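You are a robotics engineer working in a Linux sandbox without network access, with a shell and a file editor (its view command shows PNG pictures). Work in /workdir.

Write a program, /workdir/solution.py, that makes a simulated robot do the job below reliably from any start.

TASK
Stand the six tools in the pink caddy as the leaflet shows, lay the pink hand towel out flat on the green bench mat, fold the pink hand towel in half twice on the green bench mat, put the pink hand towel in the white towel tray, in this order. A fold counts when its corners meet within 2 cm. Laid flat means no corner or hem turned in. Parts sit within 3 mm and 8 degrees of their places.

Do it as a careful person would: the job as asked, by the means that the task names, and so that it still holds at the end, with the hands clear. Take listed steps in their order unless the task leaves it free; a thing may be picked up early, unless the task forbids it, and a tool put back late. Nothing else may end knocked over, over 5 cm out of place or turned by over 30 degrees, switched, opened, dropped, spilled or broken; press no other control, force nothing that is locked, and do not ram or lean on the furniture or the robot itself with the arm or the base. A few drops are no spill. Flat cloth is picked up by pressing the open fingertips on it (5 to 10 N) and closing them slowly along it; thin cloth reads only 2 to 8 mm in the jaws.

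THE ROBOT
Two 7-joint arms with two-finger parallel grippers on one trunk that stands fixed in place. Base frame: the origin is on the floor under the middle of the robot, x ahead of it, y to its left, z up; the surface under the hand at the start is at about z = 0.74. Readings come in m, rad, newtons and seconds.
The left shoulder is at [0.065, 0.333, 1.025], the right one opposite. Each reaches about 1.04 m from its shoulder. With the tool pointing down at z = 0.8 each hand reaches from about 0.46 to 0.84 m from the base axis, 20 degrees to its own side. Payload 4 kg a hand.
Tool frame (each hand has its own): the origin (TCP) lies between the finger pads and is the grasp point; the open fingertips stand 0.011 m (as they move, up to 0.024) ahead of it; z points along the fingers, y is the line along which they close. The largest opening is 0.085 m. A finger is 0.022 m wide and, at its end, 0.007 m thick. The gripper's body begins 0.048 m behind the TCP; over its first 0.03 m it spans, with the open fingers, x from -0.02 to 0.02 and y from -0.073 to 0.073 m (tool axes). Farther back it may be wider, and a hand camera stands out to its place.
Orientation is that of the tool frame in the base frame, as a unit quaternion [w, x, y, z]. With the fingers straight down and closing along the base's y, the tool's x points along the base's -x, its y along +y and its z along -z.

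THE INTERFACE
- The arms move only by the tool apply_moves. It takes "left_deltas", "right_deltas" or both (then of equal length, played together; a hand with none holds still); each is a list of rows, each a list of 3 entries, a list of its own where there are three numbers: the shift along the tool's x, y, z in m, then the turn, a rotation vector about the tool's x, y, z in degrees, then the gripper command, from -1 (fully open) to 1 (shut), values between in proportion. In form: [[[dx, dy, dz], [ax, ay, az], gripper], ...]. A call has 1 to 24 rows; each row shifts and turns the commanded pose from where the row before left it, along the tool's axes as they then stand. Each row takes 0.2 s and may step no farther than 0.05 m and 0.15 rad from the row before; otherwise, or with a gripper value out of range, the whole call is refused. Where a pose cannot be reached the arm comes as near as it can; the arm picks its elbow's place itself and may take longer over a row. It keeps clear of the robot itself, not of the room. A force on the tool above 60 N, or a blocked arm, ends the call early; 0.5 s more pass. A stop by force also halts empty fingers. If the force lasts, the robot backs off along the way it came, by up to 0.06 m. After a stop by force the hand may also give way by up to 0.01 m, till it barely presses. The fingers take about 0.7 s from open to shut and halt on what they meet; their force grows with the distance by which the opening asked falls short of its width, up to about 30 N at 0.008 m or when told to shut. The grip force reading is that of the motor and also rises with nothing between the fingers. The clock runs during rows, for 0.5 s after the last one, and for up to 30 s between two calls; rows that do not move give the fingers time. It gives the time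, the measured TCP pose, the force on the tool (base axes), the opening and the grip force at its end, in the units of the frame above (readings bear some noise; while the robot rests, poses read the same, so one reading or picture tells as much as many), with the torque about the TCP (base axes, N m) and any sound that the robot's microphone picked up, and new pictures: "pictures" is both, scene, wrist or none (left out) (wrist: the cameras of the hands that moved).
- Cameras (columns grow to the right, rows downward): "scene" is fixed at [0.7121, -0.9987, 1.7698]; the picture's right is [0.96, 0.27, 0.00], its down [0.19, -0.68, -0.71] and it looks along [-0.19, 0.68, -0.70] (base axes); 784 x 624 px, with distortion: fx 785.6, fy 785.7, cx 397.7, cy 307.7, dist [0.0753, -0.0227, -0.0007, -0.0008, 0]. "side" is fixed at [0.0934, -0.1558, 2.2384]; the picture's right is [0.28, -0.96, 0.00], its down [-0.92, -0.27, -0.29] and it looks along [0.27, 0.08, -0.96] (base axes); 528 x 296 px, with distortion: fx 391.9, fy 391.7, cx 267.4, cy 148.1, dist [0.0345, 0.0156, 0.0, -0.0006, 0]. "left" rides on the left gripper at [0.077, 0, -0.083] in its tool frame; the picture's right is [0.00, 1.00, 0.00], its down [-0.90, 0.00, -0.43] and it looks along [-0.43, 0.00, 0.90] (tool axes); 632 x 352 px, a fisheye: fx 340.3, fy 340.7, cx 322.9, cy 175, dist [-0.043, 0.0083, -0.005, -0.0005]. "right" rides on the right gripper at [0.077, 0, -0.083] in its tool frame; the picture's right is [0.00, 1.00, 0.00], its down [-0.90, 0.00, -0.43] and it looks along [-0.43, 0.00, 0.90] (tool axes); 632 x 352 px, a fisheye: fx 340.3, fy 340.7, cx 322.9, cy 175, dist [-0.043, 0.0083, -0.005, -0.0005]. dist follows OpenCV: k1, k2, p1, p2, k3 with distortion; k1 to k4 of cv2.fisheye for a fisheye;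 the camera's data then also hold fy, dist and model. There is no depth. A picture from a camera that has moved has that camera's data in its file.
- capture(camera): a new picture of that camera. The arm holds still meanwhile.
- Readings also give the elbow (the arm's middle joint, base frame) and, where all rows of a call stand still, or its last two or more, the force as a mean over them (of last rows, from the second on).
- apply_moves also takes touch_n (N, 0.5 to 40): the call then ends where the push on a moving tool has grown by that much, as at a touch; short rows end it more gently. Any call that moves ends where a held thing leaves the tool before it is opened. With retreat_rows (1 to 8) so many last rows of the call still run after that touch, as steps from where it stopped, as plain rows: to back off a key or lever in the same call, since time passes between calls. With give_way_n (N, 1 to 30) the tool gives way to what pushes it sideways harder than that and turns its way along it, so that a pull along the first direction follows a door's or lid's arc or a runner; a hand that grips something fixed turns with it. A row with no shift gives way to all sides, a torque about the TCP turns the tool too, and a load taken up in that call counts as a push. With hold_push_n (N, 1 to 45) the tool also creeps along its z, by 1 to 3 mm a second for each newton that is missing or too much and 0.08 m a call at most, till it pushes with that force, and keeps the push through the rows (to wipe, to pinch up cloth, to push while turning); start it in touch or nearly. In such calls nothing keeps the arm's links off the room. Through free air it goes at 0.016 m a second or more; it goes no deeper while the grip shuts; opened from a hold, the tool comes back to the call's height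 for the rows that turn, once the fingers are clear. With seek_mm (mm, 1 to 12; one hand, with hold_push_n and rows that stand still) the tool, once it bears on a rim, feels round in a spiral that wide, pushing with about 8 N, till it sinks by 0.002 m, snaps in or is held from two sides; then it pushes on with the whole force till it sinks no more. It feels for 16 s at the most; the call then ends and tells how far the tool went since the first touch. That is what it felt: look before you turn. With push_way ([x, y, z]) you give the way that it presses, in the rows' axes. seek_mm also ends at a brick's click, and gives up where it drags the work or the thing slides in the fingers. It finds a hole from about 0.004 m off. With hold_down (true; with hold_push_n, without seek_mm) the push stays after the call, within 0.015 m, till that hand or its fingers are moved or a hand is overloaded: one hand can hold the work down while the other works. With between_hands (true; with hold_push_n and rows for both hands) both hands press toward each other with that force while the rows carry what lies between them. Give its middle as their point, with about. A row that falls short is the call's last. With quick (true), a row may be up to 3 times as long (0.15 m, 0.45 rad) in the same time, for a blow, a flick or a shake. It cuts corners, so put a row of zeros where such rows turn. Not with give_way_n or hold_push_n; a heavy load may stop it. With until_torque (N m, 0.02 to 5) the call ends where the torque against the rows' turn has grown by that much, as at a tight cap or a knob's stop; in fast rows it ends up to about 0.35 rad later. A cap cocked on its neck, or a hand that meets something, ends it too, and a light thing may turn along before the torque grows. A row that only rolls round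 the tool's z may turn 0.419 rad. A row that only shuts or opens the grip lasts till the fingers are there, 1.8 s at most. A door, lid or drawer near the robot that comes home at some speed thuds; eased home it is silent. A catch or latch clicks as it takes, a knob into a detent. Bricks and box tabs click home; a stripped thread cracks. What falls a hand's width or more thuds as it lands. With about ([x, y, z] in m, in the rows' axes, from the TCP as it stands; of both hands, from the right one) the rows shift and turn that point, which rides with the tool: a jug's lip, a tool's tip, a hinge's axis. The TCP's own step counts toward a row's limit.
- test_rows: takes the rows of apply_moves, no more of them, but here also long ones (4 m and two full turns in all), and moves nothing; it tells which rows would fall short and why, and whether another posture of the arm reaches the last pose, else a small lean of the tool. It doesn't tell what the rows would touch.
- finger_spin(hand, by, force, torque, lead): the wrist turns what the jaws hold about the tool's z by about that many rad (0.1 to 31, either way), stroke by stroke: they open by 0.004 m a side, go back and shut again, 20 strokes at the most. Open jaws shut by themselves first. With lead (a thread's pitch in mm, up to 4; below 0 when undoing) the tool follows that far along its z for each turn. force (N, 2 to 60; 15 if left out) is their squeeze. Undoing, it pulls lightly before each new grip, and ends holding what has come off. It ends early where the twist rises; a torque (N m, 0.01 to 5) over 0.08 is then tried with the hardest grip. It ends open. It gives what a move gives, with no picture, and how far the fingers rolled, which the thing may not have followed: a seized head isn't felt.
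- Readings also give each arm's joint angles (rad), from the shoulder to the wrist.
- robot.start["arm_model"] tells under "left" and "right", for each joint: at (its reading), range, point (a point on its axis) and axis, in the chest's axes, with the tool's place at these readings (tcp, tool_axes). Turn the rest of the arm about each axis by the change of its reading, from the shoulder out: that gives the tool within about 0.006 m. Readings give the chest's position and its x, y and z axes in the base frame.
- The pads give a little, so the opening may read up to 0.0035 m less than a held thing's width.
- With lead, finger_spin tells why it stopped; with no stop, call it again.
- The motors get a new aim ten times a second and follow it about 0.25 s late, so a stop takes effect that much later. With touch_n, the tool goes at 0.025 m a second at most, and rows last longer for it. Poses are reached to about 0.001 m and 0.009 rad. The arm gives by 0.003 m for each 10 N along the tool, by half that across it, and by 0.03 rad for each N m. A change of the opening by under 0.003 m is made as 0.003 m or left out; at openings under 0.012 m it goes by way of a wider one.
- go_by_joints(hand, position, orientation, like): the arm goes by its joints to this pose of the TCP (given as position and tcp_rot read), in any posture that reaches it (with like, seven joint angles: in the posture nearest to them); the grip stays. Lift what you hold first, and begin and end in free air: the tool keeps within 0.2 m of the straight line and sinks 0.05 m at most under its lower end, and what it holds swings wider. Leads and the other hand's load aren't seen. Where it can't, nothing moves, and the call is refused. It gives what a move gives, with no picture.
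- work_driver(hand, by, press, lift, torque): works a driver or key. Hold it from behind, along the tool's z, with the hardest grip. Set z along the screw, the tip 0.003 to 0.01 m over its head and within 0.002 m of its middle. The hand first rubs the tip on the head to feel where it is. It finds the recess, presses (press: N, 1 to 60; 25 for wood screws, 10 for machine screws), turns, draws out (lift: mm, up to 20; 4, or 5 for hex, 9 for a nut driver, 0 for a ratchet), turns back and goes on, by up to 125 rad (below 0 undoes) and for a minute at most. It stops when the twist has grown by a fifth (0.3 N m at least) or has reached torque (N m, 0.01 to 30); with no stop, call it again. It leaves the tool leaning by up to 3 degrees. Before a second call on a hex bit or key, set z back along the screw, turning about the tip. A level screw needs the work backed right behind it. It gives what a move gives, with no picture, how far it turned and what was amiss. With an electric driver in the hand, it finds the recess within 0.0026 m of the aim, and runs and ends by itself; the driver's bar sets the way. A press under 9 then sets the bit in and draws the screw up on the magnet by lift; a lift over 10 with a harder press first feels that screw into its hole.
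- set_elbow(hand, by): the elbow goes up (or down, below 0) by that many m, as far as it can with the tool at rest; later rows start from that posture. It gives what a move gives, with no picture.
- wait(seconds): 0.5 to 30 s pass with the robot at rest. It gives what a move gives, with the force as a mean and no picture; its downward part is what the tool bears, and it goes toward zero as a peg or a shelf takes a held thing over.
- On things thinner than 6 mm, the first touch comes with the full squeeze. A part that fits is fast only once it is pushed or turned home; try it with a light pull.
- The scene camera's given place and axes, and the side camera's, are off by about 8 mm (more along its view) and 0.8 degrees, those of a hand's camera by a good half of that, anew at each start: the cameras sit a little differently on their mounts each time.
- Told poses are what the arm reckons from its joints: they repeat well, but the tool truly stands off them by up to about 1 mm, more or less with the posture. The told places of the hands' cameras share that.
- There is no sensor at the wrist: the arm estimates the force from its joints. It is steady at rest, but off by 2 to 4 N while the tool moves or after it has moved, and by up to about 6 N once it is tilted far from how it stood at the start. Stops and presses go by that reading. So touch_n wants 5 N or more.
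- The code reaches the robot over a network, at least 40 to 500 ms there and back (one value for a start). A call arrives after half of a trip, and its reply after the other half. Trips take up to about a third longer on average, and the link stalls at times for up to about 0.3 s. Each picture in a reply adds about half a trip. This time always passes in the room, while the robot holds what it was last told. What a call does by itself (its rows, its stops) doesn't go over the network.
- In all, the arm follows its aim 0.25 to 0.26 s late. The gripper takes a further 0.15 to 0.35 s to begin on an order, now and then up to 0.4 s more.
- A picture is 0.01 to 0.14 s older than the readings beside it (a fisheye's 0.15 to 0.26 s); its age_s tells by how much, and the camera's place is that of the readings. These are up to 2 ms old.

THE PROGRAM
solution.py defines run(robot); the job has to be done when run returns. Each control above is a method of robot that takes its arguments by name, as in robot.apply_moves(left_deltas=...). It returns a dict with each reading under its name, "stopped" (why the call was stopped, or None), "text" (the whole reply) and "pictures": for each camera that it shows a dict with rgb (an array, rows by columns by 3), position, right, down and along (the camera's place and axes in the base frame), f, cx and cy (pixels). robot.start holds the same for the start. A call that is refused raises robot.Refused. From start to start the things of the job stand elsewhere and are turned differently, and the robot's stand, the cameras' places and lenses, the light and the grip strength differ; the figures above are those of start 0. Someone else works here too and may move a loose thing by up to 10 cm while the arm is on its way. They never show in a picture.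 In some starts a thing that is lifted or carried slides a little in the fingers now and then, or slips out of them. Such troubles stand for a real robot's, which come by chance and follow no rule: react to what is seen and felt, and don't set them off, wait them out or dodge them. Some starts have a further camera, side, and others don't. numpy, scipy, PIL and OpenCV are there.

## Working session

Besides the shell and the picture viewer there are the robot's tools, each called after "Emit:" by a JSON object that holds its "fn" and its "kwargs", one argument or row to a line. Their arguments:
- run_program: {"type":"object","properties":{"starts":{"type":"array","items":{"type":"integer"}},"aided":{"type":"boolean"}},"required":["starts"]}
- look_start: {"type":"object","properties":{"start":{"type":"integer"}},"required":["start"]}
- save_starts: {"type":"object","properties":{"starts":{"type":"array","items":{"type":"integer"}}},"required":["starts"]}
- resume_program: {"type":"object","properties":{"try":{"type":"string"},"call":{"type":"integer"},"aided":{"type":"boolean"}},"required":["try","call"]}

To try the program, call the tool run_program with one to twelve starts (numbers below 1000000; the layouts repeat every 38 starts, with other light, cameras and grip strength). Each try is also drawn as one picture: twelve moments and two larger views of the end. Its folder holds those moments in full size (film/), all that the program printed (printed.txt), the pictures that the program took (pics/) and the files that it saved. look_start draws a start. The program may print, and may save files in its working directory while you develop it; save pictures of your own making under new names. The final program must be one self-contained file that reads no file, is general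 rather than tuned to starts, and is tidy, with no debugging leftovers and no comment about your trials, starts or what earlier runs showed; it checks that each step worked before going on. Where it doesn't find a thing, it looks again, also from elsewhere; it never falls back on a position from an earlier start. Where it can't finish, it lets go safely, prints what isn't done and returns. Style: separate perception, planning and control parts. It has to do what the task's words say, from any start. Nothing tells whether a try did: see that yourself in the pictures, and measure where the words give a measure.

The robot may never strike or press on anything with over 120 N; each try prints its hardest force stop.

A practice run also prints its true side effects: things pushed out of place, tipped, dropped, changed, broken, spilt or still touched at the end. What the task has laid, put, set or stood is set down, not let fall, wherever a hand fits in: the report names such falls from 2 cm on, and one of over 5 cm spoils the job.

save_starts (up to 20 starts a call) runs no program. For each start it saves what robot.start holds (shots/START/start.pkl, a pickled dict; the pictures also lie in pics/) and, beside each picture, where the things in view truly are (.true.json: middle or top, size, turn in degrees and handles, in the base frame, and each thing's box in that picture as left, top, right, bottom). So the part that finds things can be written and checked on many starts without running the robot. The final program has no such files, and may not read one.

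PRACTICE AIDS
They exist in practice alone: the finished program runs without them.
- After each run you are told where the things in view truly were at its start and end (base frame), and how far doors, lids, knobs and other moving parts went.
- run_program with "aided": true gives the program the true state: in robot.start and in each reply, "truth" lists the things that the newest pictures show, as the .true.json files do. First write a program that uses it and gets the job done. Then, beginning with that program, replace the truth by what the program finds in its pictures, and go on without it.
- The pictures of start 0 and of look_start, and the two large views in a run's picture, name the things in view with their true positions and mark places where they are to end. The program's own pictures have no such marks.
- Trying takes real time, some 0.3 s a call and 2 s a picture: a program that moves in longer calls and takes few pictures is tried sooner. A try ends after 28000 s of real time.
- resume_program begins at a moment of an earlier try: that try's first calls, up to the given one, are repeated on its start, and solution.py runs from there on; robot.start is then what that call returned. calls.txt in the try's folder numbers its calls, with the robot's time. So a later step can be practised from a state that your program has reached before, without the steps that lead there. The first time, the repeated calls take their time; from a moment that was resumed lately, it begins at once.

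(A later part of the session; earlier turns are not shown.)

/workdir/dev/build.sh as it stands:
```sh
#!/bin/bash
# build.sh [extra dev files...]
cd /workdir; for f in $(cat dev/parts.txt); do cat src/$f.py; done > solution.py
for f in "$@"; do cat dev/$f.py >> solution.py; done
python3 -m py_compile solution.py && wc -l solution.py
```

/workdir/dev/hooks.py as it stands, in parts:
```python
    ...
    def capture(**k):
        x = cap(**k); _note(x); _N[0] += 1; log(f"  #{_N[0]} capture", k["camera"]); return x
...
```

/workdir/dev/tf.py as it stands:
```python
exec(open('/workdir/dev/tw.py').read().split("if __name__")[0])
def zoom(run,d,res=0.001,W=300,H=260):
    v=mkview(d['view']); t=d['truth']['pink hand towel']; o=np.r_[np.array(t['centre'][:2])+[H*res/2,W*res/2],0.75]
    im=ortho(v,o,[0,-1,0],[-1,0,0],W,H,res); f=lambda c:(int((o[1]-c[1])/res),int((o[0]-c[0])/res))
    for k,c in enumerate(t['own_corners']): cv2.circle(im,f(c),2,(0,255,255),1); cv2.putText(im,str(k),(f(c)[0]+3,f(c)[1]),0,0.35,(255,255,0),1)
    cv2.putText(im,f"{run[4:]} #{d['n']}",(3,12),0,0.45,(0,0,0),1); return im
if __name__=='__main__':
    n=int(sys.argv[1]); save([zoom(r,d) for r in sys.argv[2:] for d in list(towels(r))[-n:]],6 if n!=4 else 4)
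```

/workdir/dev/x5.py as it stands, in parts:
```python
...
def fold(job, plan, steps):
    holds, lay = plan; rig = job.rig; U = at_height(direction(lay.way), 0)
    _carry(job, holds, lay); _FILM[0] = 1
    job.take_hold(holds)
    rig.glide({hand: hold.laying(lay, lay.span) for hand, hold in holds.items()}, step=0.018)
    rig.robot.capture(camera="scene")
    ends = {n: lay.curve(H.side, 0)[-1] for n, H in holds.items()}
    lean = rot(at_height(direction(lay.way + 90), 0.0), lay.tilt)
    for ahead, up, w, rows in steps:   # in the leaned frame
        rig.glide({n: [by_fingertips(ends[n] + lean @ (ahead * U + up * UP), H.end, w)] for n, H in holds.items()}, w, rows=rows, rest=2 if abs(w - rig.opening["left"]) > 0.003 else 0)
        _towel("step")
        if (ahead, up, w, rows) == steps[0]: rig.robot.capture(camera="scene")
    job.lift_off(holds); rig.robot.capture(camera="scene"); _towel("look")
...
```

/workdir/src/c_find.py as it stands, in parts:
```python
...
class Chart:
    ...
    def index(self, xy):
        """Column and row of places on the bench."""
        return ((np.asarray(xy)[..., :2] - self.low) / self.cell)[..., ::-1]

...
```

```bash
cd /workdir && for r in 033 034 035; do grep TOWEL runs/${r}_start0/log.txt; ls runs/${r}_start0/pics; done; cat dev/sc.py dev/film.py dev/res.py dev/sh3.sh; cat dev/hooks.py
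```

```text
 237.9    40 TOWEL hang [[588, 87, 743], [583, -155, 743], [593, -146, 746], [597, 89, 753]] sides [242, 14, 235, 14] diag [233, 245] open 0.43 top 0.773
 242.0    53 TOWEL laid [[586, 86, 743], [565, -9, 766], [590, 10, 763], [596, 87, 755]] sides [100, 32, 78, 16] diag [79, 101] open 0.23 top 0.796
 243.8    61 TOWEL step [[586, 86, 743], [566, -10, 768], [592, 9, 770], [596, 88, 754]] sides [101, 32, 81, 15] diag [82, 103] open 0.23 top 0.788
 245.4    66 TOWEL step [[587, 86, 743], [570, 3, 768], [591, 24, 776], [597, 88, 752]] sides [88, 31, 69, 14] diag [70, 91] open 0.23 top 0.782
 246.8    70 TOWEL step [[587, 86, 743], [568, 6, 768], [590, 27, 780], [597, 88, 752]] sides [86, 33, 67, 14] diag [70, 88] open 0.23 top 0.783
 250.1    76 TOWEL look [[587, 86, 743], [568, 5, 768], [590, 27, 778], [597, 88, 752]] sides [87, 33, 67, 14] diag [69, 89] open 0.23 top 0.783
105_left.json
105_left.png
118_scene.json
118_scene.png
120_scene.json
120_scene.png
125_scene.json
125_scene.png
 237.9    43 TOWEL hang [[590, 83, 743], [573, -159, 743], [591, -144, 744], [599, 85, 753]] sides [243, 23, 229, 14] diag [227, 246] open 0.45 top 0.771
 241.7    57 TOWEL laid [[590, 83, 743], [568, -4, 771], [590, 5, 785], [599, 85, 753]] sides [94, 28, 87, 14] diag [89, 96] open 0.25 top 0.813
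 244.6    68 TOWEL step [[590, 83, 743], [579, 4, 768], [597, 19, 773], [599, 85, 753]] sides [84, 24, 69, 14] diag [71, 85] open 0.25 top 0.795
 246.2    73 TOWEL step [[590, 83, 743], [578, 5, 768], [595, 18, 773], [599, 85, 753]] sides [83, 22, 70, 14] diag [72, 84] open 0.25 top 0.791
 247.6    77 TOWEL step [[590, 83, 743], [571, 5, 767], [588, 14, 774], [600, 85, 752]] sides [84, 20, 75, 14] diag [76, 86] open 0.25 top 0.785
 250.4    82 TOWEL look [[590, 83, 743], [573, 4, 767], [589, 14, 772], [599, 85, 753]] sides [84, 20, 74, 14] diag [75, 86] open 0.25 top 0.787
105_left.json
105_left.png
118_scene.json
118_scene.png
120_scene.json
120_scene.png
125_scene.json
125_scene.png
 237.0    38 TOWEL hang [[588, 88, 743], [584, -154, 742], [591, -146, 743], [598, 90, 753]] sides [242, 11, 236, 14] diag [234, 245] open 0.44 top 0.77
 241.0    52 TOWEL laid [[588, 87, 743], [545, 5, 761], [589, 15, 772], [598, 89, 753]] sides [94, 46, 77, 14] diag [78, 100] open 0.24 top 0.8
 243.4    61 TOWEL step [[588, 87, 743], [544, 6, 762], [587, 0, 767], [598, 89, 754]] sides [94, 44, 91, 15] diag [90, 99] open 0.24 top 0.794
 245.2    67 TOWEL step [[588, 87, 743], [562, 9, 766], [589, 29, 776], [598, 89, 754]] sides [85, 35, 65, 15] diag [67, 89] open 0.24 top 0.783
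 246.5    69 TOWEL step [[588, 87, 743], [564, 9, 766], [590, 30, 780], [598, 89, 753]] sides [85, 36, 65, 14] diag [68, 88] open 0.24 top 0.784
 249.5    73 TOWEL look [[588, 87, 743], [564, 9, 766], [590, 30, 780], [598, 89, 753]] sides [85, 36, 65, 14] diag [68, 88] open 0.24 top 0.784
105_left.json
105_left.png
118_scene.json
118_scene.png
120_scene.json
120_scene.png
125_scene.json
125_scene.png
import sys,glob,json,cv2,numpy as np
# sc.py x y runs... : zoomed scene captures around a point + last hand picture
c=np.array([float(sys.argv[1]),float(sys.argv[2]),0.77]); half=110; z=2; out=[]
for run in sys.argv[3:]:
    for f in [f for f in sorted(glob.glob(f'/workdir/runs/{run}/pics/*_scene.png')) if '000_' not in f]:
        j=json.load(open(f[:-3]+'json')); im=cv2.imread(f)
        q=np.array([j['right'],j['down'],j['along']])@(c-j['position']); u,v=int(j['f']*q[0]/q[2]+j['cx']),int(j['f']*q[1]/q[2]+j['cy'])
        u=np.clip(u,half,im.shape[1]-half); v=np.clip(v,half,im.shape[0]-half)
        cr=cv2.resize(im[v-half:v+half,u-half:u+half],None,fx=z,fy=z,interpolation=cv2.INTER_CUBIC)
        cv2.putText(cr,run[:3]+' '+f.split('/')[-1][:3],(3,14),0,0.5,(0,0,0),1); out.append(cr)
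n=4
while len(out)%n: out.append(out[0]*0)
cv2.imwrite('/workdir/view/v.png',np.vstack([np.hstack(out[i:i+n]) for i in range(0,len(out),n)]))

_glide = Rig.glide; _FILM = [False]
def _g(rig, paths, *a, **k):
    n = len(next(iter(paths.values())))
    if n == 16:
        _towel("hang"); r = _glide(rig, {h: p[:8] for h, p in paths.items()}, *a, **k); _towel("turn")
        if _FILM[0] > 1: rig.robot.capture(camera="scene")
        r = r and _glide(rig, {h: p[8:] for h, p in paths.items()}, *a, **k)
    else:
        if n == 9 and _FILM[0]: _towel("hang")
        r = _glide(rig, paths, *a, **k)
    if n in (9, 16) and _FILM[0]:
        if _FILM[0] > 1: rig.robot.capture(camera="scene")
        _towel("laid")
    return r
Rig.glide = _g
_PICS = 1
def _cf(job, holds, lay): _FILM[0] = (not lay.wipe or lay.layers == 4) * _PICS
_wrap(TowelJob, "carry", None, _cf); _wrap(TowelJob, "turn_over", None, _cf)

import os as _os, json as _json
_RUN = int(_os.path.basename(_os.getcwd())[:3])
def resumed(robot, src):
    d = _pk.load(open(src, "rb")); log("keys", "arm_model" in robot.start)
    rig = Rig(robot); bench = Bench(rig)
    rig.mount_errors["left"], rig.greys["left"] = d["view"][1], d["view"][2]
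    shapes = {s.name: s for s in [MAT, TRAY, CADDY, BOARD] + TOOLS}
    for n, P in d["things"].items(): bench.things[shapes[n]] = Pose(*P)
    job = TowelJob(bench); job.place = d["place"]
    return job, Sheet(d["outline"])
def side_look(job, point, way):
    """camera looks at the point from the bearing 'way'"""
    for pitch, out in ((-25, 0.0),):
        R = hand_axes(way + 180, pitch); look = R @ np.array([-0.43, 0, 0.9])
        pose = Pose(at_height(point, BENCH_Z) - look * 0.19 - R @ CAMERA_ON_HAND, R)
        job.rig.set_fingers(["left"], FULL_OPENING, rest=0)
        try: job.bench.travel("left", pose); job.rig.look("left")
        except Setback: pass
#!/bin/bash
cd /workdir; grep "TOWEL\|CARRY\|SHEET\|SETB\|stopped" runs/$1/log.txt | cut -c14-190; python dev/sc.py $2 $3 $1; cp view/v.png view/a.png; python dev/tf.py 3 $1; python - <<'P'
import cv2,numpy as np
a=cv2.imread('/workdir/view/a.png')[:440,:1320]; b=cv2.imread('/workdir/view/v.png')[:260,:900]; b=cv2.resize(b,(1320,381)); cv2.imwrite('/workdir/view/v.png',np.vstack([a,b]))
P


# ---- development logging
import time as _time
_LOG = open("log.txt", "a"); _T = {}; _t0 = _time.time(); _RIG = []
np.set_printoptions(precision=4, suppress=True, linewidth=200)
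def log(*a):
    print(f"{_RIG[0].readings['time'] if _RIG else 0:6.1f} {_time.time()-_t0:5.0f}", *a, file=_LOG, flush=True)
def _note(r):
    for x in r.get("truth") or []: _T[x["name"]] = x
_NAMES = {"caddy": "manicure caddy", "parts board": "left manicure caddy parts board"}
def _tr(shape):
    x = _T.get(_NAMES.get(shape.name, shape.name))
    return "" if not x or "centre" not in x else f"TRUE {x['centre']} yaw {x.get('yaw')} tilt {x.get('tilt')} z {x.get('foot_top_z')}"
def _ps(P): return "None" if P is None else f"{P.p} yaw {P.yaw:.1f} z {P.R[:,2].round(3)}"
def _wrap(owner, name, after=None, before=None):
    f = owner[name] if isinstance(owner, dict) else getattr(owner, name)
    def g(*a, **k):
        if before: before(*a, **k)
        r = f(*a, **k)
        if after: after(r, *a, **k)
        return r
    if isinstance(owner, dict): owner[name] = g
    else: setattr(owner, name, g)
_N = [0]
def _called(r, rig, control, **k):
    L = rig.readings; _note(L); _N[0] += 1
    hands = [h for h in HANDS if h + "_deltas" in k or k.get("hand") == h]
    n = max([len(v) for kk, v in k.items() if kk.endswith("_deltas")] or [0])
    g = {kk: v for kk, v in k.items() if kk in ("touch_n", "hold_push_n", "seek_mm", "quick")}
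    extra = [l[:200] for l in L["text"].split("\n") if l and not l.startswith(("left_", "right_", "time", "chest", "left joints", "right joints", "stops so", "hardest"))]
    log(f"  #{_N[0]} {control[:5]} {n or ''} {g or ''}", *[f"| {h[0]} {L[h+'_position']} e={((rig.pose(h).p-rig.aims[h].p)*1e3).round(1)} {np.degrees(rig.aims[h].turn_to(rig.pose(h))).round(1)} F={L[h+'_contact_force']} w={L[h+'_gripper_width']} gf={L[h+'_finger_force']}" for h in hands], (L["stopped"] or "")[:60], [x for x in extra if not x.startswith("stopped in row")] or "")
_wrap(Rig, "call", _called)
def _init(r, rig, robot):
    _RIG[:] = [rig]; _note(robot.start); cap = robot.capture
    def capture(**k):
        x = cap(**k); _note(x); _N[0] += 1; log(f"  #{_N[0]} capture", k["camera"]); return x
    try: robot.capture = capture
    except Exception as e: log("no capture hook", e)
_wrap(Rig, "__init__", _init)
G = globals()
_QUIET = [0]
def _loud(name, after):
    def before(*a, **k): _QUIET[0] += 1
    def aft(r, *a, **k): _QUIET[0] -= 1; after(r, *a, **k)
    _wrap(G, name, aft, before)
_loud("find_holder", lambda r, sh, *a: log("find", sh.name, _ps(r), _tr(sh)))
_loud("find_tool", lambda r, sh, *a: log("find", sh.name, _ps(r), _tr(sh)))
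_wrap(G, "find_mat", lambda r, *a: log("mat", _ps(r)))
_wrap(G, "find_tray", lambda r, *a: log("tray", _ps(r), _T.get("towel tray")))
_wrap(G, "track", lambda r, sh, *a, **k: _QUIET[0] or log("track", sh.name, r[1].met, "/", r[1].expected, (r[1].values * 1000).round(1), _ps(r[0]), _tr(sh)))
_wrap(G, "calibrate", lambda r, *a, **k: log("calibrate", (r[2].values * 1000).round(1), r[2].met, "/", r[2].expected))
def _held(r, tool, held, hand, view, tipped):
    x = _T.get(tool.name) or {}
    def e(P): return None if P is None or not x else ((np.array(x["centre"]) - (hand @ P).to_world(UP * tool.height / 2)) * 1e3).round(1)
    log("INHAND", tool.name, "true-nominal", e(held), "true-fit", e(r), "fit tip", r and np.degrees(held.turn_to(r)).round(0), "tilt", x.get("tilt"), "yaw", x and round(wrap(x["yaw"] - (hand @ held).yaw, tool.symmetry), 1))
    _dump("held", tool=tool.name, held=(held.p, held.R), hand=(hand.p, hand.R), view=view.src)
_wrap(G, "find_held", _held)
_wrap(G, "plan_seating", lambda r, a, tool, *_: log("plan", tool.name, r))
_wrap(G, "plan_relay", lambda r, a, tool, pose: log("relay", tool.name, r and (r[0], _ps(r[1]))))
_wrap(G, "plan_route", lambda r, *a: (r is None or r.gap < 0.012) and log("route gap", r and r.gap))
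def _sb(self, *a): Exception.__init__(self, *a); log("SETBACK", *a)
Setback.__init__ = _sb

import pickle as _pk
def _viewed(r, rig, camera, picture): r.src = (dict(picture), rig.mount_errors.get(camera), rig.greys.get(camera), rig.width(camera) if camera in HANDS else None, (rig.pose(camera).p, rig.pose(camera).R) if camera in HANDS else None)
_wrap(Rig, "view", _viewed)
def _dump(kind, **k):
    with open(f"d{_N[0]:03d}_{kind}.pkl", "wb") as f: _pk.dump(dict(k, truth=dict(_T)), f)

def _towel(tag=""):
    x = _T.get("pink hand towel") or {}
    c = np.array(x.get("own_corners", np.zeros((4, 3))))
    d = lambda i, j: int(round(np.linalg.norm(c[i] - c[j]) * 1e3))
    log("TOWEL", tag, (c * 1000).round().astype(int).tolist(), "sides", [d(i, (i + 1) % 4) for i in range(4)], "diag", [d(0, 2), d(1, 3)], "open", x.get("lies_open"), "top", x.get("top_z"))
def _looked(r, job, *a, **k):
    s = Sheet(r); _towel("look")
    log("SHEET", (s.corners * 1000).round().astype(int).tolist(), "sides", (s.sides * 1000).round(), "dent %.1f" % (s.dent * 1e3), "blunt", (s.bluntness * 1000).round(), "area %.3f" % (area_of(r) / TOWEL_LENGTH / TOWEL_WIDTH))
    _dump("towel", view=job.view.src, outline=r, things={sh.name: (P.p, P.R) for sh, P in job.things.items()}, place=job.place)
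_wrap(TowelJob, "look", _looked)
def _carry(job, holds, lay, *a, **k):
    fold = lay.wipe is None
    log("CARRY", *[f"{h} {H.pose.p} yaw {wrap(H.pose.yaw+180):.0f} cost {H.cost:.1f}" for h, H in holds.items()], "way", lay.way, "end", getattr(lay, "end", 0), "kind", ("F" if fold else "L") + str(next(iter(holds.values())).pinch.layers))
    _dump("carry", holds={h: (H.pose.p, H.pose.R) for h, H in holds.items()})
_wrap(TowelJob, "carry", None, _carry); _wrap(TowelJob, "turn_over", None, _carry)
```

```bash
cd /workdir && python dev/sc.py 0.5 0.03 033_start0 034_start0 035_start0
```

```text
(no output)
```

View /workdir/view/v.png

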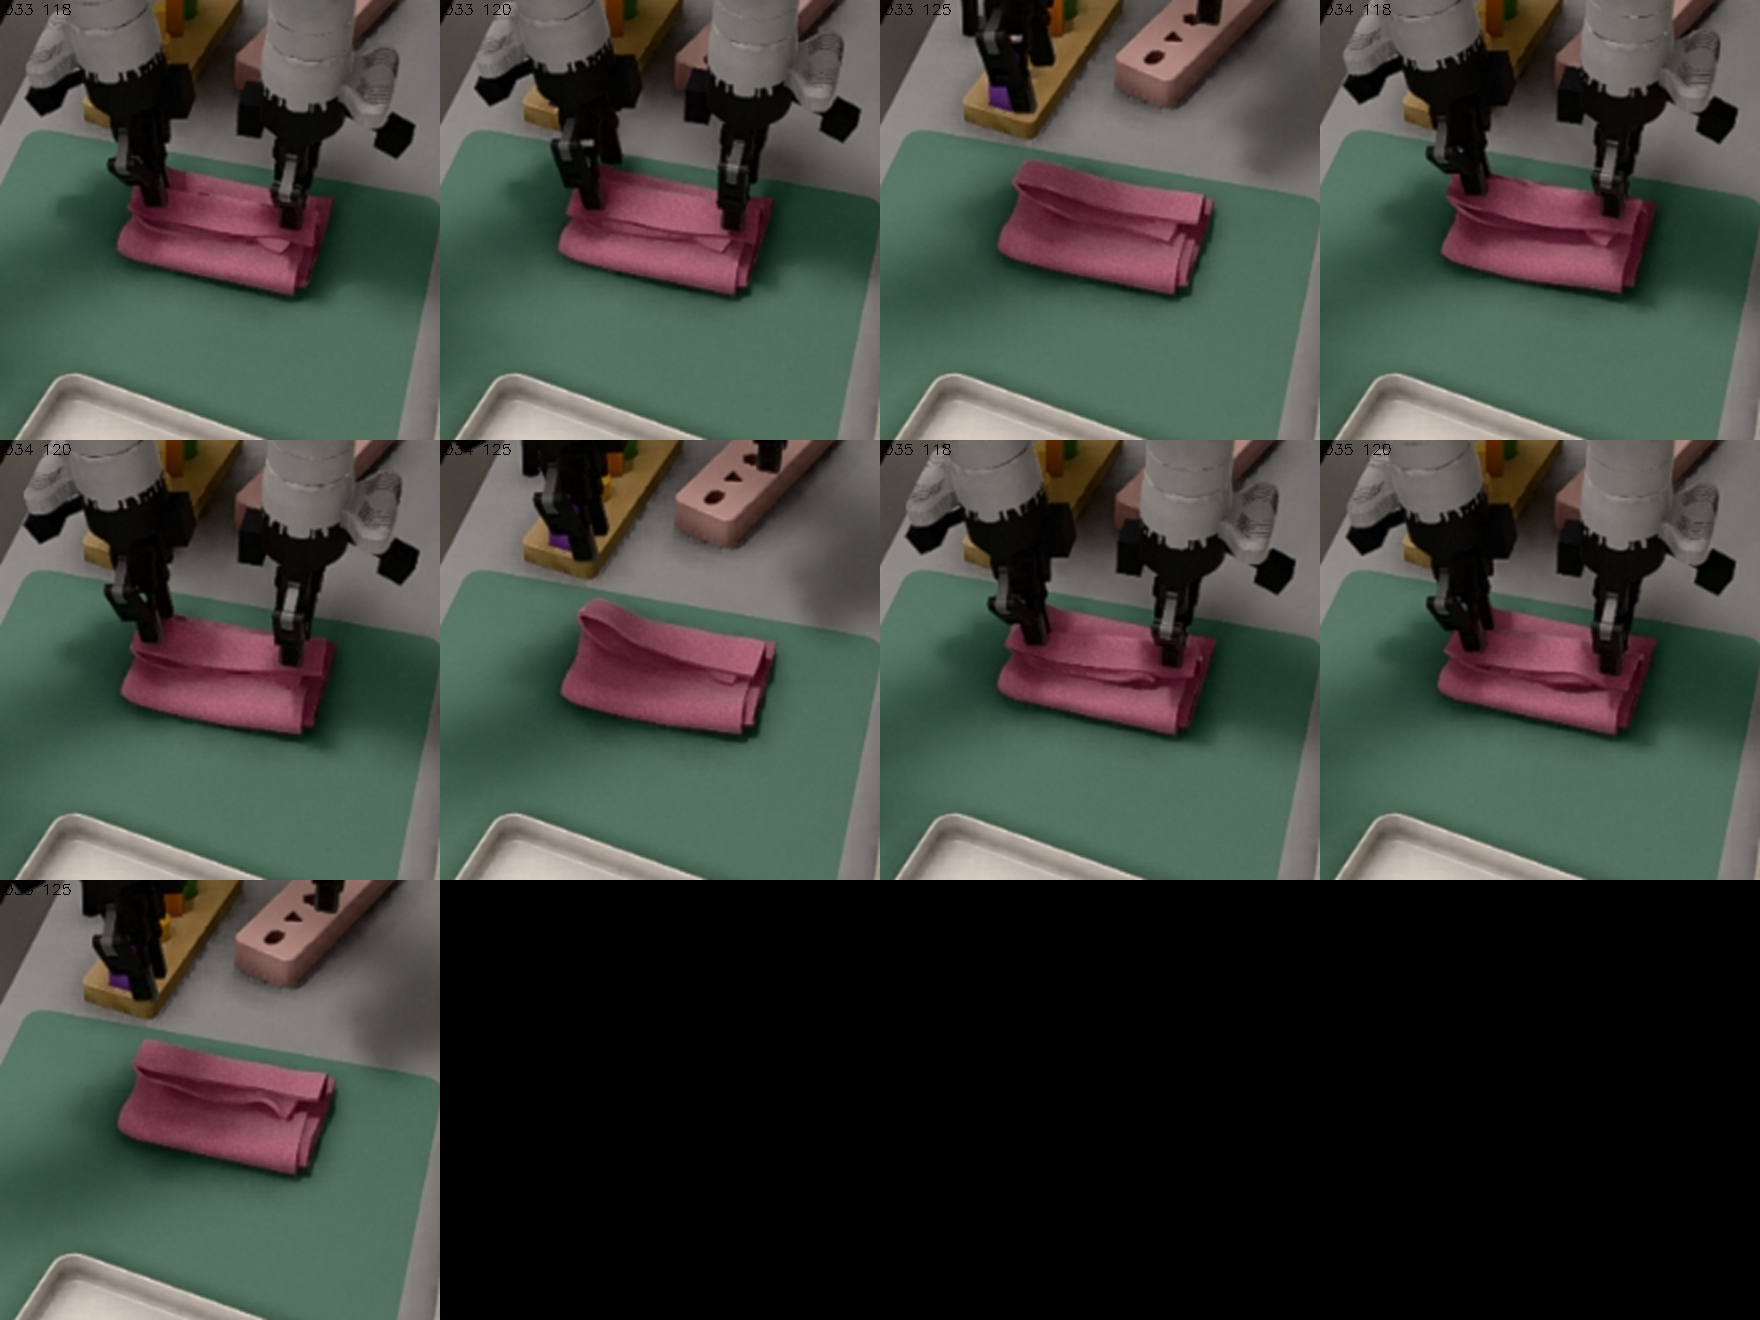

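```bash
cd /workdir && python - <<'P'
s=open('dev/x5.py').read()
i=s.index('V = {'); j=s.index('def run')
s=s[:i]+'''V = {36: (0, dict(), [(-0.005, 0, 0.07, 3), (-0.005, -0.012, 0.07, 2), (0.05, -0.012, 0.07, 6), (0.115, -0.012, 0.07, 7)]),
     37: (0, dict(), [(-0.005, 0, 0.07, 3), (-0.005, -0.018, 0.07, 2), (0.05, -0.018, 0.07, 6), (0.115, -0.014, 0.07, 7)])}
'''+s[j:]
s=s.replace('''        if (ahead, up, w, rows) == steps[0]: rig.robot.capture(camera="scene")''','''        if steps.index((ahead, up, w, rows)) in (1, 2): rig.robot.capture(camera="scene")''')
open('dev/x5.py','w').write(s)
P
dev/build.sh hooks film res x5; cat src/e_rig.py
```

```text
2407 solution.py


# ======================================================================================
# Control
# ======================================================================================


class Rig:
    """The robot's readings, moves and cameras."""

    def __init__(self, robot):
        self.robot, self.readings = robot, robot.start
        self.arms = {hand: ArmModel(robot.start, hand) for hand in HANDS}
        self.opening = {hand: self.width(hand) if self.width(hand) > 0.03 else 0.0 for hand in HANDS}
        self.aims = {hand: self.pose(hand) for hand in HANDS}
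        self.mount_errors, self.greys = {}, {}

    def pose(self, hand):
        w, x, y, z = self.readings[f"{hand}_tcp_rot"]
        return Pose(self.readings[f"{hand}_position"], Rotation.from_quat([x, y, z, w]).as_matrix())

    def joints(self, hand):
        return np.array(self.readings[f"{hand}_joint angles"])

    def width(self, hand):
        return self.readings[f"{hand}_gripper_width"]

    def force(self, hand):
        return np.array(self.readings[f"{hand}_contact_force"])

    def view(self, camera, picture):
        view = View(picture, self.mount_errors.get(camera), self.greys.get(camera))
        self.greys.setdefault(camera, view.grey)
        if camera in HANDS:
            fingers = gripper(self.width(camera)).solids[:6]
            view.blank_out(fingers, self.pose(camera), 3 if camera in self.mount_errors else 16)
        return view

    def look(self, camera):
        return self.view(camera, self.robot.capture(camera=camera)["pictures"][camera])

    def call(self, control, **arguments):
        """Runs one of the robot's controls. True if it ran to its end."""
        try:
            self.readings = getattr(self.robot, control)(**arguments)
        except self.robot.Refused as refusal:
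            raise Setback(f"a move was refused: {refusal}")
        for hand, aim in self.aims.items():
            now = self.pose(hand)
            if self.readings["stopped"] or np.linalg.norm(aim.p - now.p) + 0.1 * np.linalg.norm(aim.turn_to(now)) > 0.004:
                self.aims[hand] = now
        return not self.readings["stopped"]

    def glide(self, paths, opening=None, step=0.035, rows=1, rest=0, **guards):
        """Moves the hands straight from pose to pose, the fingers going evenly to the opening.

        Each stretch takes at least so many rows; rest rows follow. True if nothing stopped it.
        """
        trail = {hand: [self.aims[hand]] for hand in paths}
        for goals in zip(*paths.values()):
            starts = [trail[hand][-1] for hand in paths]
            count = max([rows] + [steps_between(a, b, step, 0.14) for a, b in zip(starts, goals)])
            for hand, a, b in zip(paths, starts, goals):
                trail[hand] += [a.toward(b, (k + 1) / count) for k in range(count)]
        widths = {}
        for hand, poses in trail.items():
            last = self.opening[hand] if opening is None else opening
            widths[hand] = np.r_[np.linspace(self.opening[hand], last, len(poses)), [last] * rest]
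            poses += poses[-1:] * rest
        return all(self.play({hand: (trail[hand][k:k + 25], widths[hand][k + 1:k + 25]) for hand in paths}, **guards)
                   for k in range(0, len(poses) - 1, 24))

    def play(self, moves, **guards):
        """One call of apply_moves: for each hand its poses, and the openings from the second pose on."""
        rows = {}
        for hand, (poses, widths) in moves.items():
            grips = np.clip(1 - 2 * widths / FULL_OPENING, -1, 1).tolist()
            rows[f"{hand}_deltas"] = [[a.to_local(b.p).tolist(), np.degrees(a.turn_to(b)).tolist(), grip]
                                      for a, b, grip in zip(poses, poses[1:], grips)]
            self.aims[hand], self.opening[hand] = poses[-1], widths[-1]
        return self.call("apply_moves", **rows, **guards)

    def set_fingers(self, hands, opening, rows=1, rest=1, **guards):
        return self.glide({hand: [self.aims[hand]] for hand in hands}, opening, rows=rows, rest=rest, **guards)

    def swing(self, hand, pose, posture):
        x, y, z, w = Rotation.from_matrix(pose.R).as_quat().tolist()
        self.aims[hand] = pose
        return self.call("go_by_joints", hand=hand, position=pose.p.tolist(), orientation=[w, x, y, z],
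                         like=posture.tolist())


def other(hand):
    return HANDS[1 - HANDS.index(hand)]


class Bench:
    """What is known of the things on the bench, and moves that keep clear of them."""

    def __init__(self, rig):
        self.rig, self.things, self.held = rig, {}, {hand: {} for hand in HANDS}

    def around(self, hand, *ignored):
        things = {shape: pose for shape, pose in self.things.items() if shape not in ignored}
        return Surroundings(self.rig.arms[hand], things, self.rig.arms[other(hand)], self.rig.joints(other(hand)))

    def load(self, hand):
        return {gripper(max(self.rig.opening[hand], self.rig.width(hand))): ORIGIN, **self.held[hand]}

    def travel(self, hand, goal):
        """Takes the hand to a pose by way of the free air above the things."""
        rig = self.rig
        routes = plan_journey(self.around(hand), rig.pose(hand), rig.joints(hand), goal, self.load(hand))
        if routes is None:
            raise NoWay(f"the {hand} hand has no clear way")
        for route in routes:
            if route.straight:
                arrived = rig.glide({hand: route.up + [route.over] + route.down})
            else:
                arrived = ((not route.up or rig.glide({hand: route.up})) and rig.swing(hand, route.over, route.posture)
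                           and (not route.down or rig.glide({hand: route.down})))
            if not arrived:
                break
        if np.linalg.norm(rig.pose(hand).p - goal.p) > 0.01:
            raise Setback(f"the {hand} hand was stopped on its way")

    def rise(self, hand):
        way = self.around(hand).ascent(self.rig.pose(hand), self.load(hand))
        if way:
            self.rig.glide({hand: way})

    def look_at(self, hand, target, yaw, height, pitch=0.0):
        """A view of the target, or None where the hand cannot get to such a place."""
        pose = plan_look(self.around(hand), target, yaw, height, pitch)
        if pose is None:
            return None
        if not self.held[hand] and self.rig.opening[hand] < FULL_OPENING:
            self.rise(hand)
            self.rig.set_fingers([hand], FULL_OPENING, rest=0)
        try:
            self.travel(hand, pose)
        except NoWay:
            return None
        return self.rig.look(hand)

    def look_round(self, hand, target, yaws, height):
        views = [self.look_at(hand, target, yaw, height) for yaw in yaws]
        return [view for view in views if view is not None]

    def park(self, hand):
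        """Takes the hand up and to its own side."""
        side = 1 if hand == "left" else -1
        for x, y in itertools.product((-0.08, 0.0, 0.08), (0.33, 0.25)):
            pose = Pose(self.things[MAT].p + [x, side * y, 0.3], hand_axes(180, 10))
            pose = self.rig.arms[hand].within_reach(pose)
            if self.rig.arms[hand].posture(pose) is not None:
                return self.travel(hand, pose)

    def search(self, hand, finder, targets, what):
        """Looks from one place after another till the finder finds its thing in the view."""
        for target, yaw in targets:
            view = self.look_at(hand, target, yaw, 0.42, 12)
            found = None if view is None else finder(view)
            if found is not None:
                return found
        raise Setback(f"the {what} was not found")

    def find_mat(self):
        """Finds the mat, which also places the furniture, and the towel that lies on it."""
        rig = self.rig
        views = [rig.view(camera, picture) for camera, picture in rig.robot.start["pictures"].items()]
        mat = find_mat(views)
        for hand in HANDS if mat is None else ():
            rig.glide({hand: [rig.pose(hand).raised(0.06) @ Pose(np.zeros(3), rot("y", 15))]})
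            views += [rig.look(hand), rig.look("scene")]
            mat = find_mat(views)
        if mat is None:
            raise Setback("the mat was not found")
        self.things[MAT] = mat
        outline = towel_outline(views, mat, BENCH_Z + 0.015)
        if outline is not None:
            self.things.update([heap_of(outline)])
```

Emit:
{"fn": "resume_program", "kwargs": {
  "try": "029_start0",
  "call": 77,
  "aided": true
}}

```text
start 0: the program ran to its end; ended at 252 s after 20 calls; force stops 0; side effects: none; picture: runs/036_start0/film.png
truly, at the start (base frame, m): manicure caddy middle [0.533, 0.343, 0.76], turned -109.0 degrees; almond oil bottle middle [0.381, 0.247, 0.784], turned -99.0 degrees; shine block middle [0.368, 0.167, 0.789], turned -99.0 degrees; glass nail file middle [0.375, 0.206, 0.806], turned -99.0 degrees; dusting brush middle [0.293, 0.296, 0.789], turned 137.0 degrees; corrector pen middle [0.39, 0.287, 0.8], turned -99.0 degrees; balm stick middle [0.395, 0.327, 0.781], turned -99.0 degrees; pink hand towel middle [0.462, -0.126, 0.759], its own corners [[0.44, -0.096, 0.743], [0.394, -0.217, 0.743], [0.635, -0.175, 0.743], [0.504, 0.025, 0.745]], 44% lying open; green bench mat top [0.488, -0.07, 0.74], turned -90.0 degrees; towel tray top [0.527, -0.32, 0.744], turned -100.0 degrees; left manicure caddy parts board middle [0.385, 0.267, 0.752], turned -99.0 degrees; white towel tray middle [0.527, -0.32, 0.755], turned -100.0 degrees
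truly, at the end (base frame, m): manicure caddy middle [0.533, 0.343, 0.76], turned -109.0 degrees; almond oil bottle middle [0.381, 0.247, 0.784], turned -99.0 degrees; shine block middle [0.368, 0.167, 0.789], turned -99.0 degrees; glass nail file middle [0.375, 0.206, 0.806], turned -99.0 degrees; dusting brush middle [0.293, 0.296, 0.789], turned 137.0 degrees; corrector pen middle [0.39, 0.287, 0.8], turned -99.0 degrees; balm stick middle [0.395, 0.327, 0.781], turned -99.0 degrees; pink hand towel middle [0.505, 0.03, 0.752], its own corners [[0.586, 0.081, 0.743], [0.579, 0.09, 0.771], [0.59, 0.109, 0.743], [0.596, 0.083, 0.75]], 28% lying open; green bench mat top [0.488, -0.07, 0.74], turned -90.0 degrees; towel tray top [0.527, -0.32, 0.744], turned -100.0 degrees; left manicure caddy parts board middle [0.385, 0.267, 0.752], turned -99.0 degrees; white towel tray middle [0.527, -0.32, 0.755], turned -100.0 degrees; manicure caddy leaflet middle [0.824, -0.155, 0.873], turned -88.0 degrees
```

Emit:
{"fn": "resume_program", "kwargs": {
  "try": "029_start0",
  "call": 77,
  "aided": true
}}

```text
start 0: the program ran to its end; ended at 252 s after 20 calls; force stops 0; side effects: none; picture: runs/037_start0/film.png
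truly, at the start (base frame, m): manicure caddy middle [0.533, 0.343, 0.76], turned -109.0 degrees; almond oil bottle middle [0.381, 0.247, 0.784], turned -99.0 degrees; shine block middle [0.368, 0.167, 0.789], turned -99.0 degrees; glass nail file middle [0.375, 0.206, 0.806], turned -99.0 degrees; dusting brush middle [0.293, 0.296, 0.789], turned 137.0 degrees; corrector pen middle [0.39, 0.287, 0.8], turned -99.0 degrees; balm stick middle [0.395, 0.327, 0.781], turned -99.0 degrees; pink hand towel middle [0.462, -0.126, 0.759], its own corners [[0.44, -0.096, 0.743], [0.394, -0.217, 0.743], [0.635, -0.175, 0.743], [0.504, 0.025, 0.745]], 44% lying open; green bench mat top [0.488, -0.07, 0.74], turned -90.0 degrees; towel tray top [0.527, -0.32, 0.744], turned -100.0 degrees; left manicure caddy parts board middle [0.385, 0.267, 0.752], turned -99.0 degrees; white towel tray middle [0.527, -0.32, 0.755], turned -100.0 degrees
truly, at the end (base frame, m): manicure caddy middle [0.533, 0.343, 0.76], turned -109.0 degrees; almond oil bottle middle [0.381, 0.247, 0.784], turned -99.0 degrees; shine block middle [0.368, 0.167, 0.789], turned -99.0 degrees; glass nail file middle [0.375, 0.206, 0.806], turned -99.0 degrees; dusting brush middle [0.293, 0.296, 0.789], turned 137.0 degrees; corrector pen middle [0.39, 0.287, 0.8], turned -99.0 degrees; balm stick middle [0.395, 0.327, 0.781], turned -99.0 degrees; pink hand towel middle [0.502, 0.122, 0.755], its own corners [[0.579, 0.203, 0.743], [0.563, 0.082, 0.766], [0.591, 0.102, 0.78], [0.589, 0.206, 0.753]], 27% lying open; green bench mat top [0.488, -0.07, 0.74], turned -90.0 degrees; towel tray top [0.527, -0.32, 0.744], turned -100.0 degrees; left manicure caddy parts board middle [0.385, 0.267, 0.752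], turned -99.0 degrees; white towel tray middle [0.527, -0.32, 0.755], turned -100.0 degrees; manicure caddy leaflet middle [0.824, -0.155, 0.873], turned -88.0 degrees
```

```bash
cd /workdir && for r in 036 037; do grep -A1 TOWEL runs/${r}_start0/log.txt | cut -c14-250; done; python dev/sc.py 0.5 0.03 036_start0 037_start0
```

```text
TOWEL hang [[584, 87, 743], [580, -158, 743], [591, -145, 746], [594, 89, 753]] sides [245, 17, 234, 14] diag [232, 248] open 0.45 top 0.771
  #10 apply 16  | l [0.5679, 0.0135, 0.8023] e=[-0.4  1.5 -1.7] [ 0.3  0.2 -0. ] F=[-3.8, -0.1, 0.4] w=0.0071 gf=21.7 | r [0.4384, 0.0109, 0.8031] e=[ 0.5  0.2 -0.4] [-0.   0.1  0.2] F=[0.9, 1.5, 0.4] w=0.0085 gf=28.6  
TOWEL laid [[584, 84, 743], [564, -19, 768], [590, -2, 769], [594, 86, 753]] sides [108, 31, 90, 14] diag [90, 110] open 0.25 top 0.799
  #11 capture scene

TOWEL step [[586, 81, 743], [565, -26, 771], [589, -18, 775], [596, 83, 753]] sides [113, 26, 104, 14] diag [104, 115] open 0.25 top 0.786
  #13 apply 2  | l [0.5679, 0.0082, 0.7821] e=[-0.4  1.2 -1.7] [ 0.3  0.2 -0. ] F=[0.6, 0.0, -0.4] w=0.0708 gf=0.1 | r [0.4402, 0.0056, 0.7828] e=[ 0.5 -0.1 -0.7] [-0.1 -0.1  0.1] F=[1.1, 1.0, -0.5] w=0.0704 gf=0.0  
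TOWEL step [[586, 81, 743], [565, -26, 764], [590, -18, 773], [596, 83, 753]] sides [111, 28, 103, 14] diag [104, 114] open 0.25 top 0.786
  #14 capture scene

TOWEL step [[586, 81, 743], [563, 30, 764], [588, 87, 788], [596, 83, 750]] sides [60, 67, 39, 12] diag [45, 64] open 0.25 top 0.79
  #16 capture scene

TOWEL step [[586, 81, 743], [579, 93, 764], [590, 109, 743], [596, 83, 750]] sides [25, 29, 28, 12] diag [28, 24] open 0.29 top 0.768
  #18 apply 4  | l [0.5659, 0.1281, 0.843] e=[-0.9  1.1 -0.8] [ 0.3  0.2 -0. ] F=[-0.8, -0.6, -1.5] w=0.0708 gf=0.0 | r [0.4393, 0.126, 0.8441] e=[1.2 0.3 0.6] [-0.1 -0.1  0.1] F=[2.0, 0.2, 0.4] w=0.0704 gf=0.1  

TOWEL look [[586, 81, 743], [579, 90, 771], [590, 109, 743], [596, 83, 750]] sides [30, 36, 28, 12] diag [28, 28] open 0.28 top 0.771
TOWEL hang [[583, 88, 743], [584, -153, 743], [591, -145, 745], [592, 90, 753]] sides [241, 11, 235, 14] diag [233, 243] open 0.45 top 0.771
  #10 apply 16  | l [0.5678, 0.0141, 0.8017] e=[-0.5  2.1 -2.3] [ 0.  -0.  -0.3] F=[-1.2, 2.1, -1.0] w=0.0064 gf=22.0 | r [0.4384, 0.011, 0.8033] e=[ 0.5  0.3 -0.2] [ 0.1 -0.1  0.3] F=[2.1, 0.4, 0.8] w=0.0076 gf=28.6  
TOWEL laid [[582, 87, 743], [556, -21, 766], [591, 0, 766], [592, 89, 753]] sides [113, 41, 90, 14] diag [90, 116] open 0.25 top 0.796
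  #11 capture scene

TOWEL step [[583, 84, 743], [556, -35, 763], [592, -31, 774], [592, 86, 753]] sides [124, 38, 119, 14] diag [119, 127] open 0.27 top 0.786
  #13 apply 2  | l [0.5679, 0.0085, 0.777] e=[-0.4  1.5 -0.8] [-0.1  0.1 -0.3] F=[0.4, 0.2, 2.1] w=0.0704 gf=1.4 | r [0.44, 0.0056, 0.7786] e=[ 0.3 -0.1  1.1] [ 0.3 -0.2  0. ] F=[2.7, 0.7, 2.8] w=0.0704 gf=0.5  
TOWEL step [[583, 84, 743], [556, -35, 754], [592, -32, 759], [592, 86, 753]] sides [123, 36, 118, 14] diag [117, 126] open 0.27 top 0.782
  #14 capture scene

TOWEL step [[582, 135, 743], [555, 18, 754], [591, 21, 759], [592, 137, 753]] sides [121, 36, 116, 14] diag [115, 125] open 0.27 top 0.781
  #16 capture scene

TOWEL step [[579, 203, 743], [553, 86, 756], [590, 89, 761], [589, 206, 753]] sides [121, 37, 117, 14] diag [116, 125] open 0.27 top 0.782
  #18 apply 4  | l [0.5652, 0.1287, 0.84] e=[-1.6  1.7 -1.8] [ 0.1  0.1 -0.3] F=[0.0, -1.0, -1.1] w=0.0699 gf=0.0 | r [0.4385, 0.1259, 0.842] e=[0.4 0.2 0.5] [-0.1 -0.1  0.2] F=[1.9, 0.6, 0.2] w=0.0704 gf=0.0  

TOWEL look [[579, 203, 743], [563, 82, 766], [591, 102, 780], [589, 206, 753]] sides [124, 37, 107, 14] diag [108, 127] open 0.27 top 0.785
```

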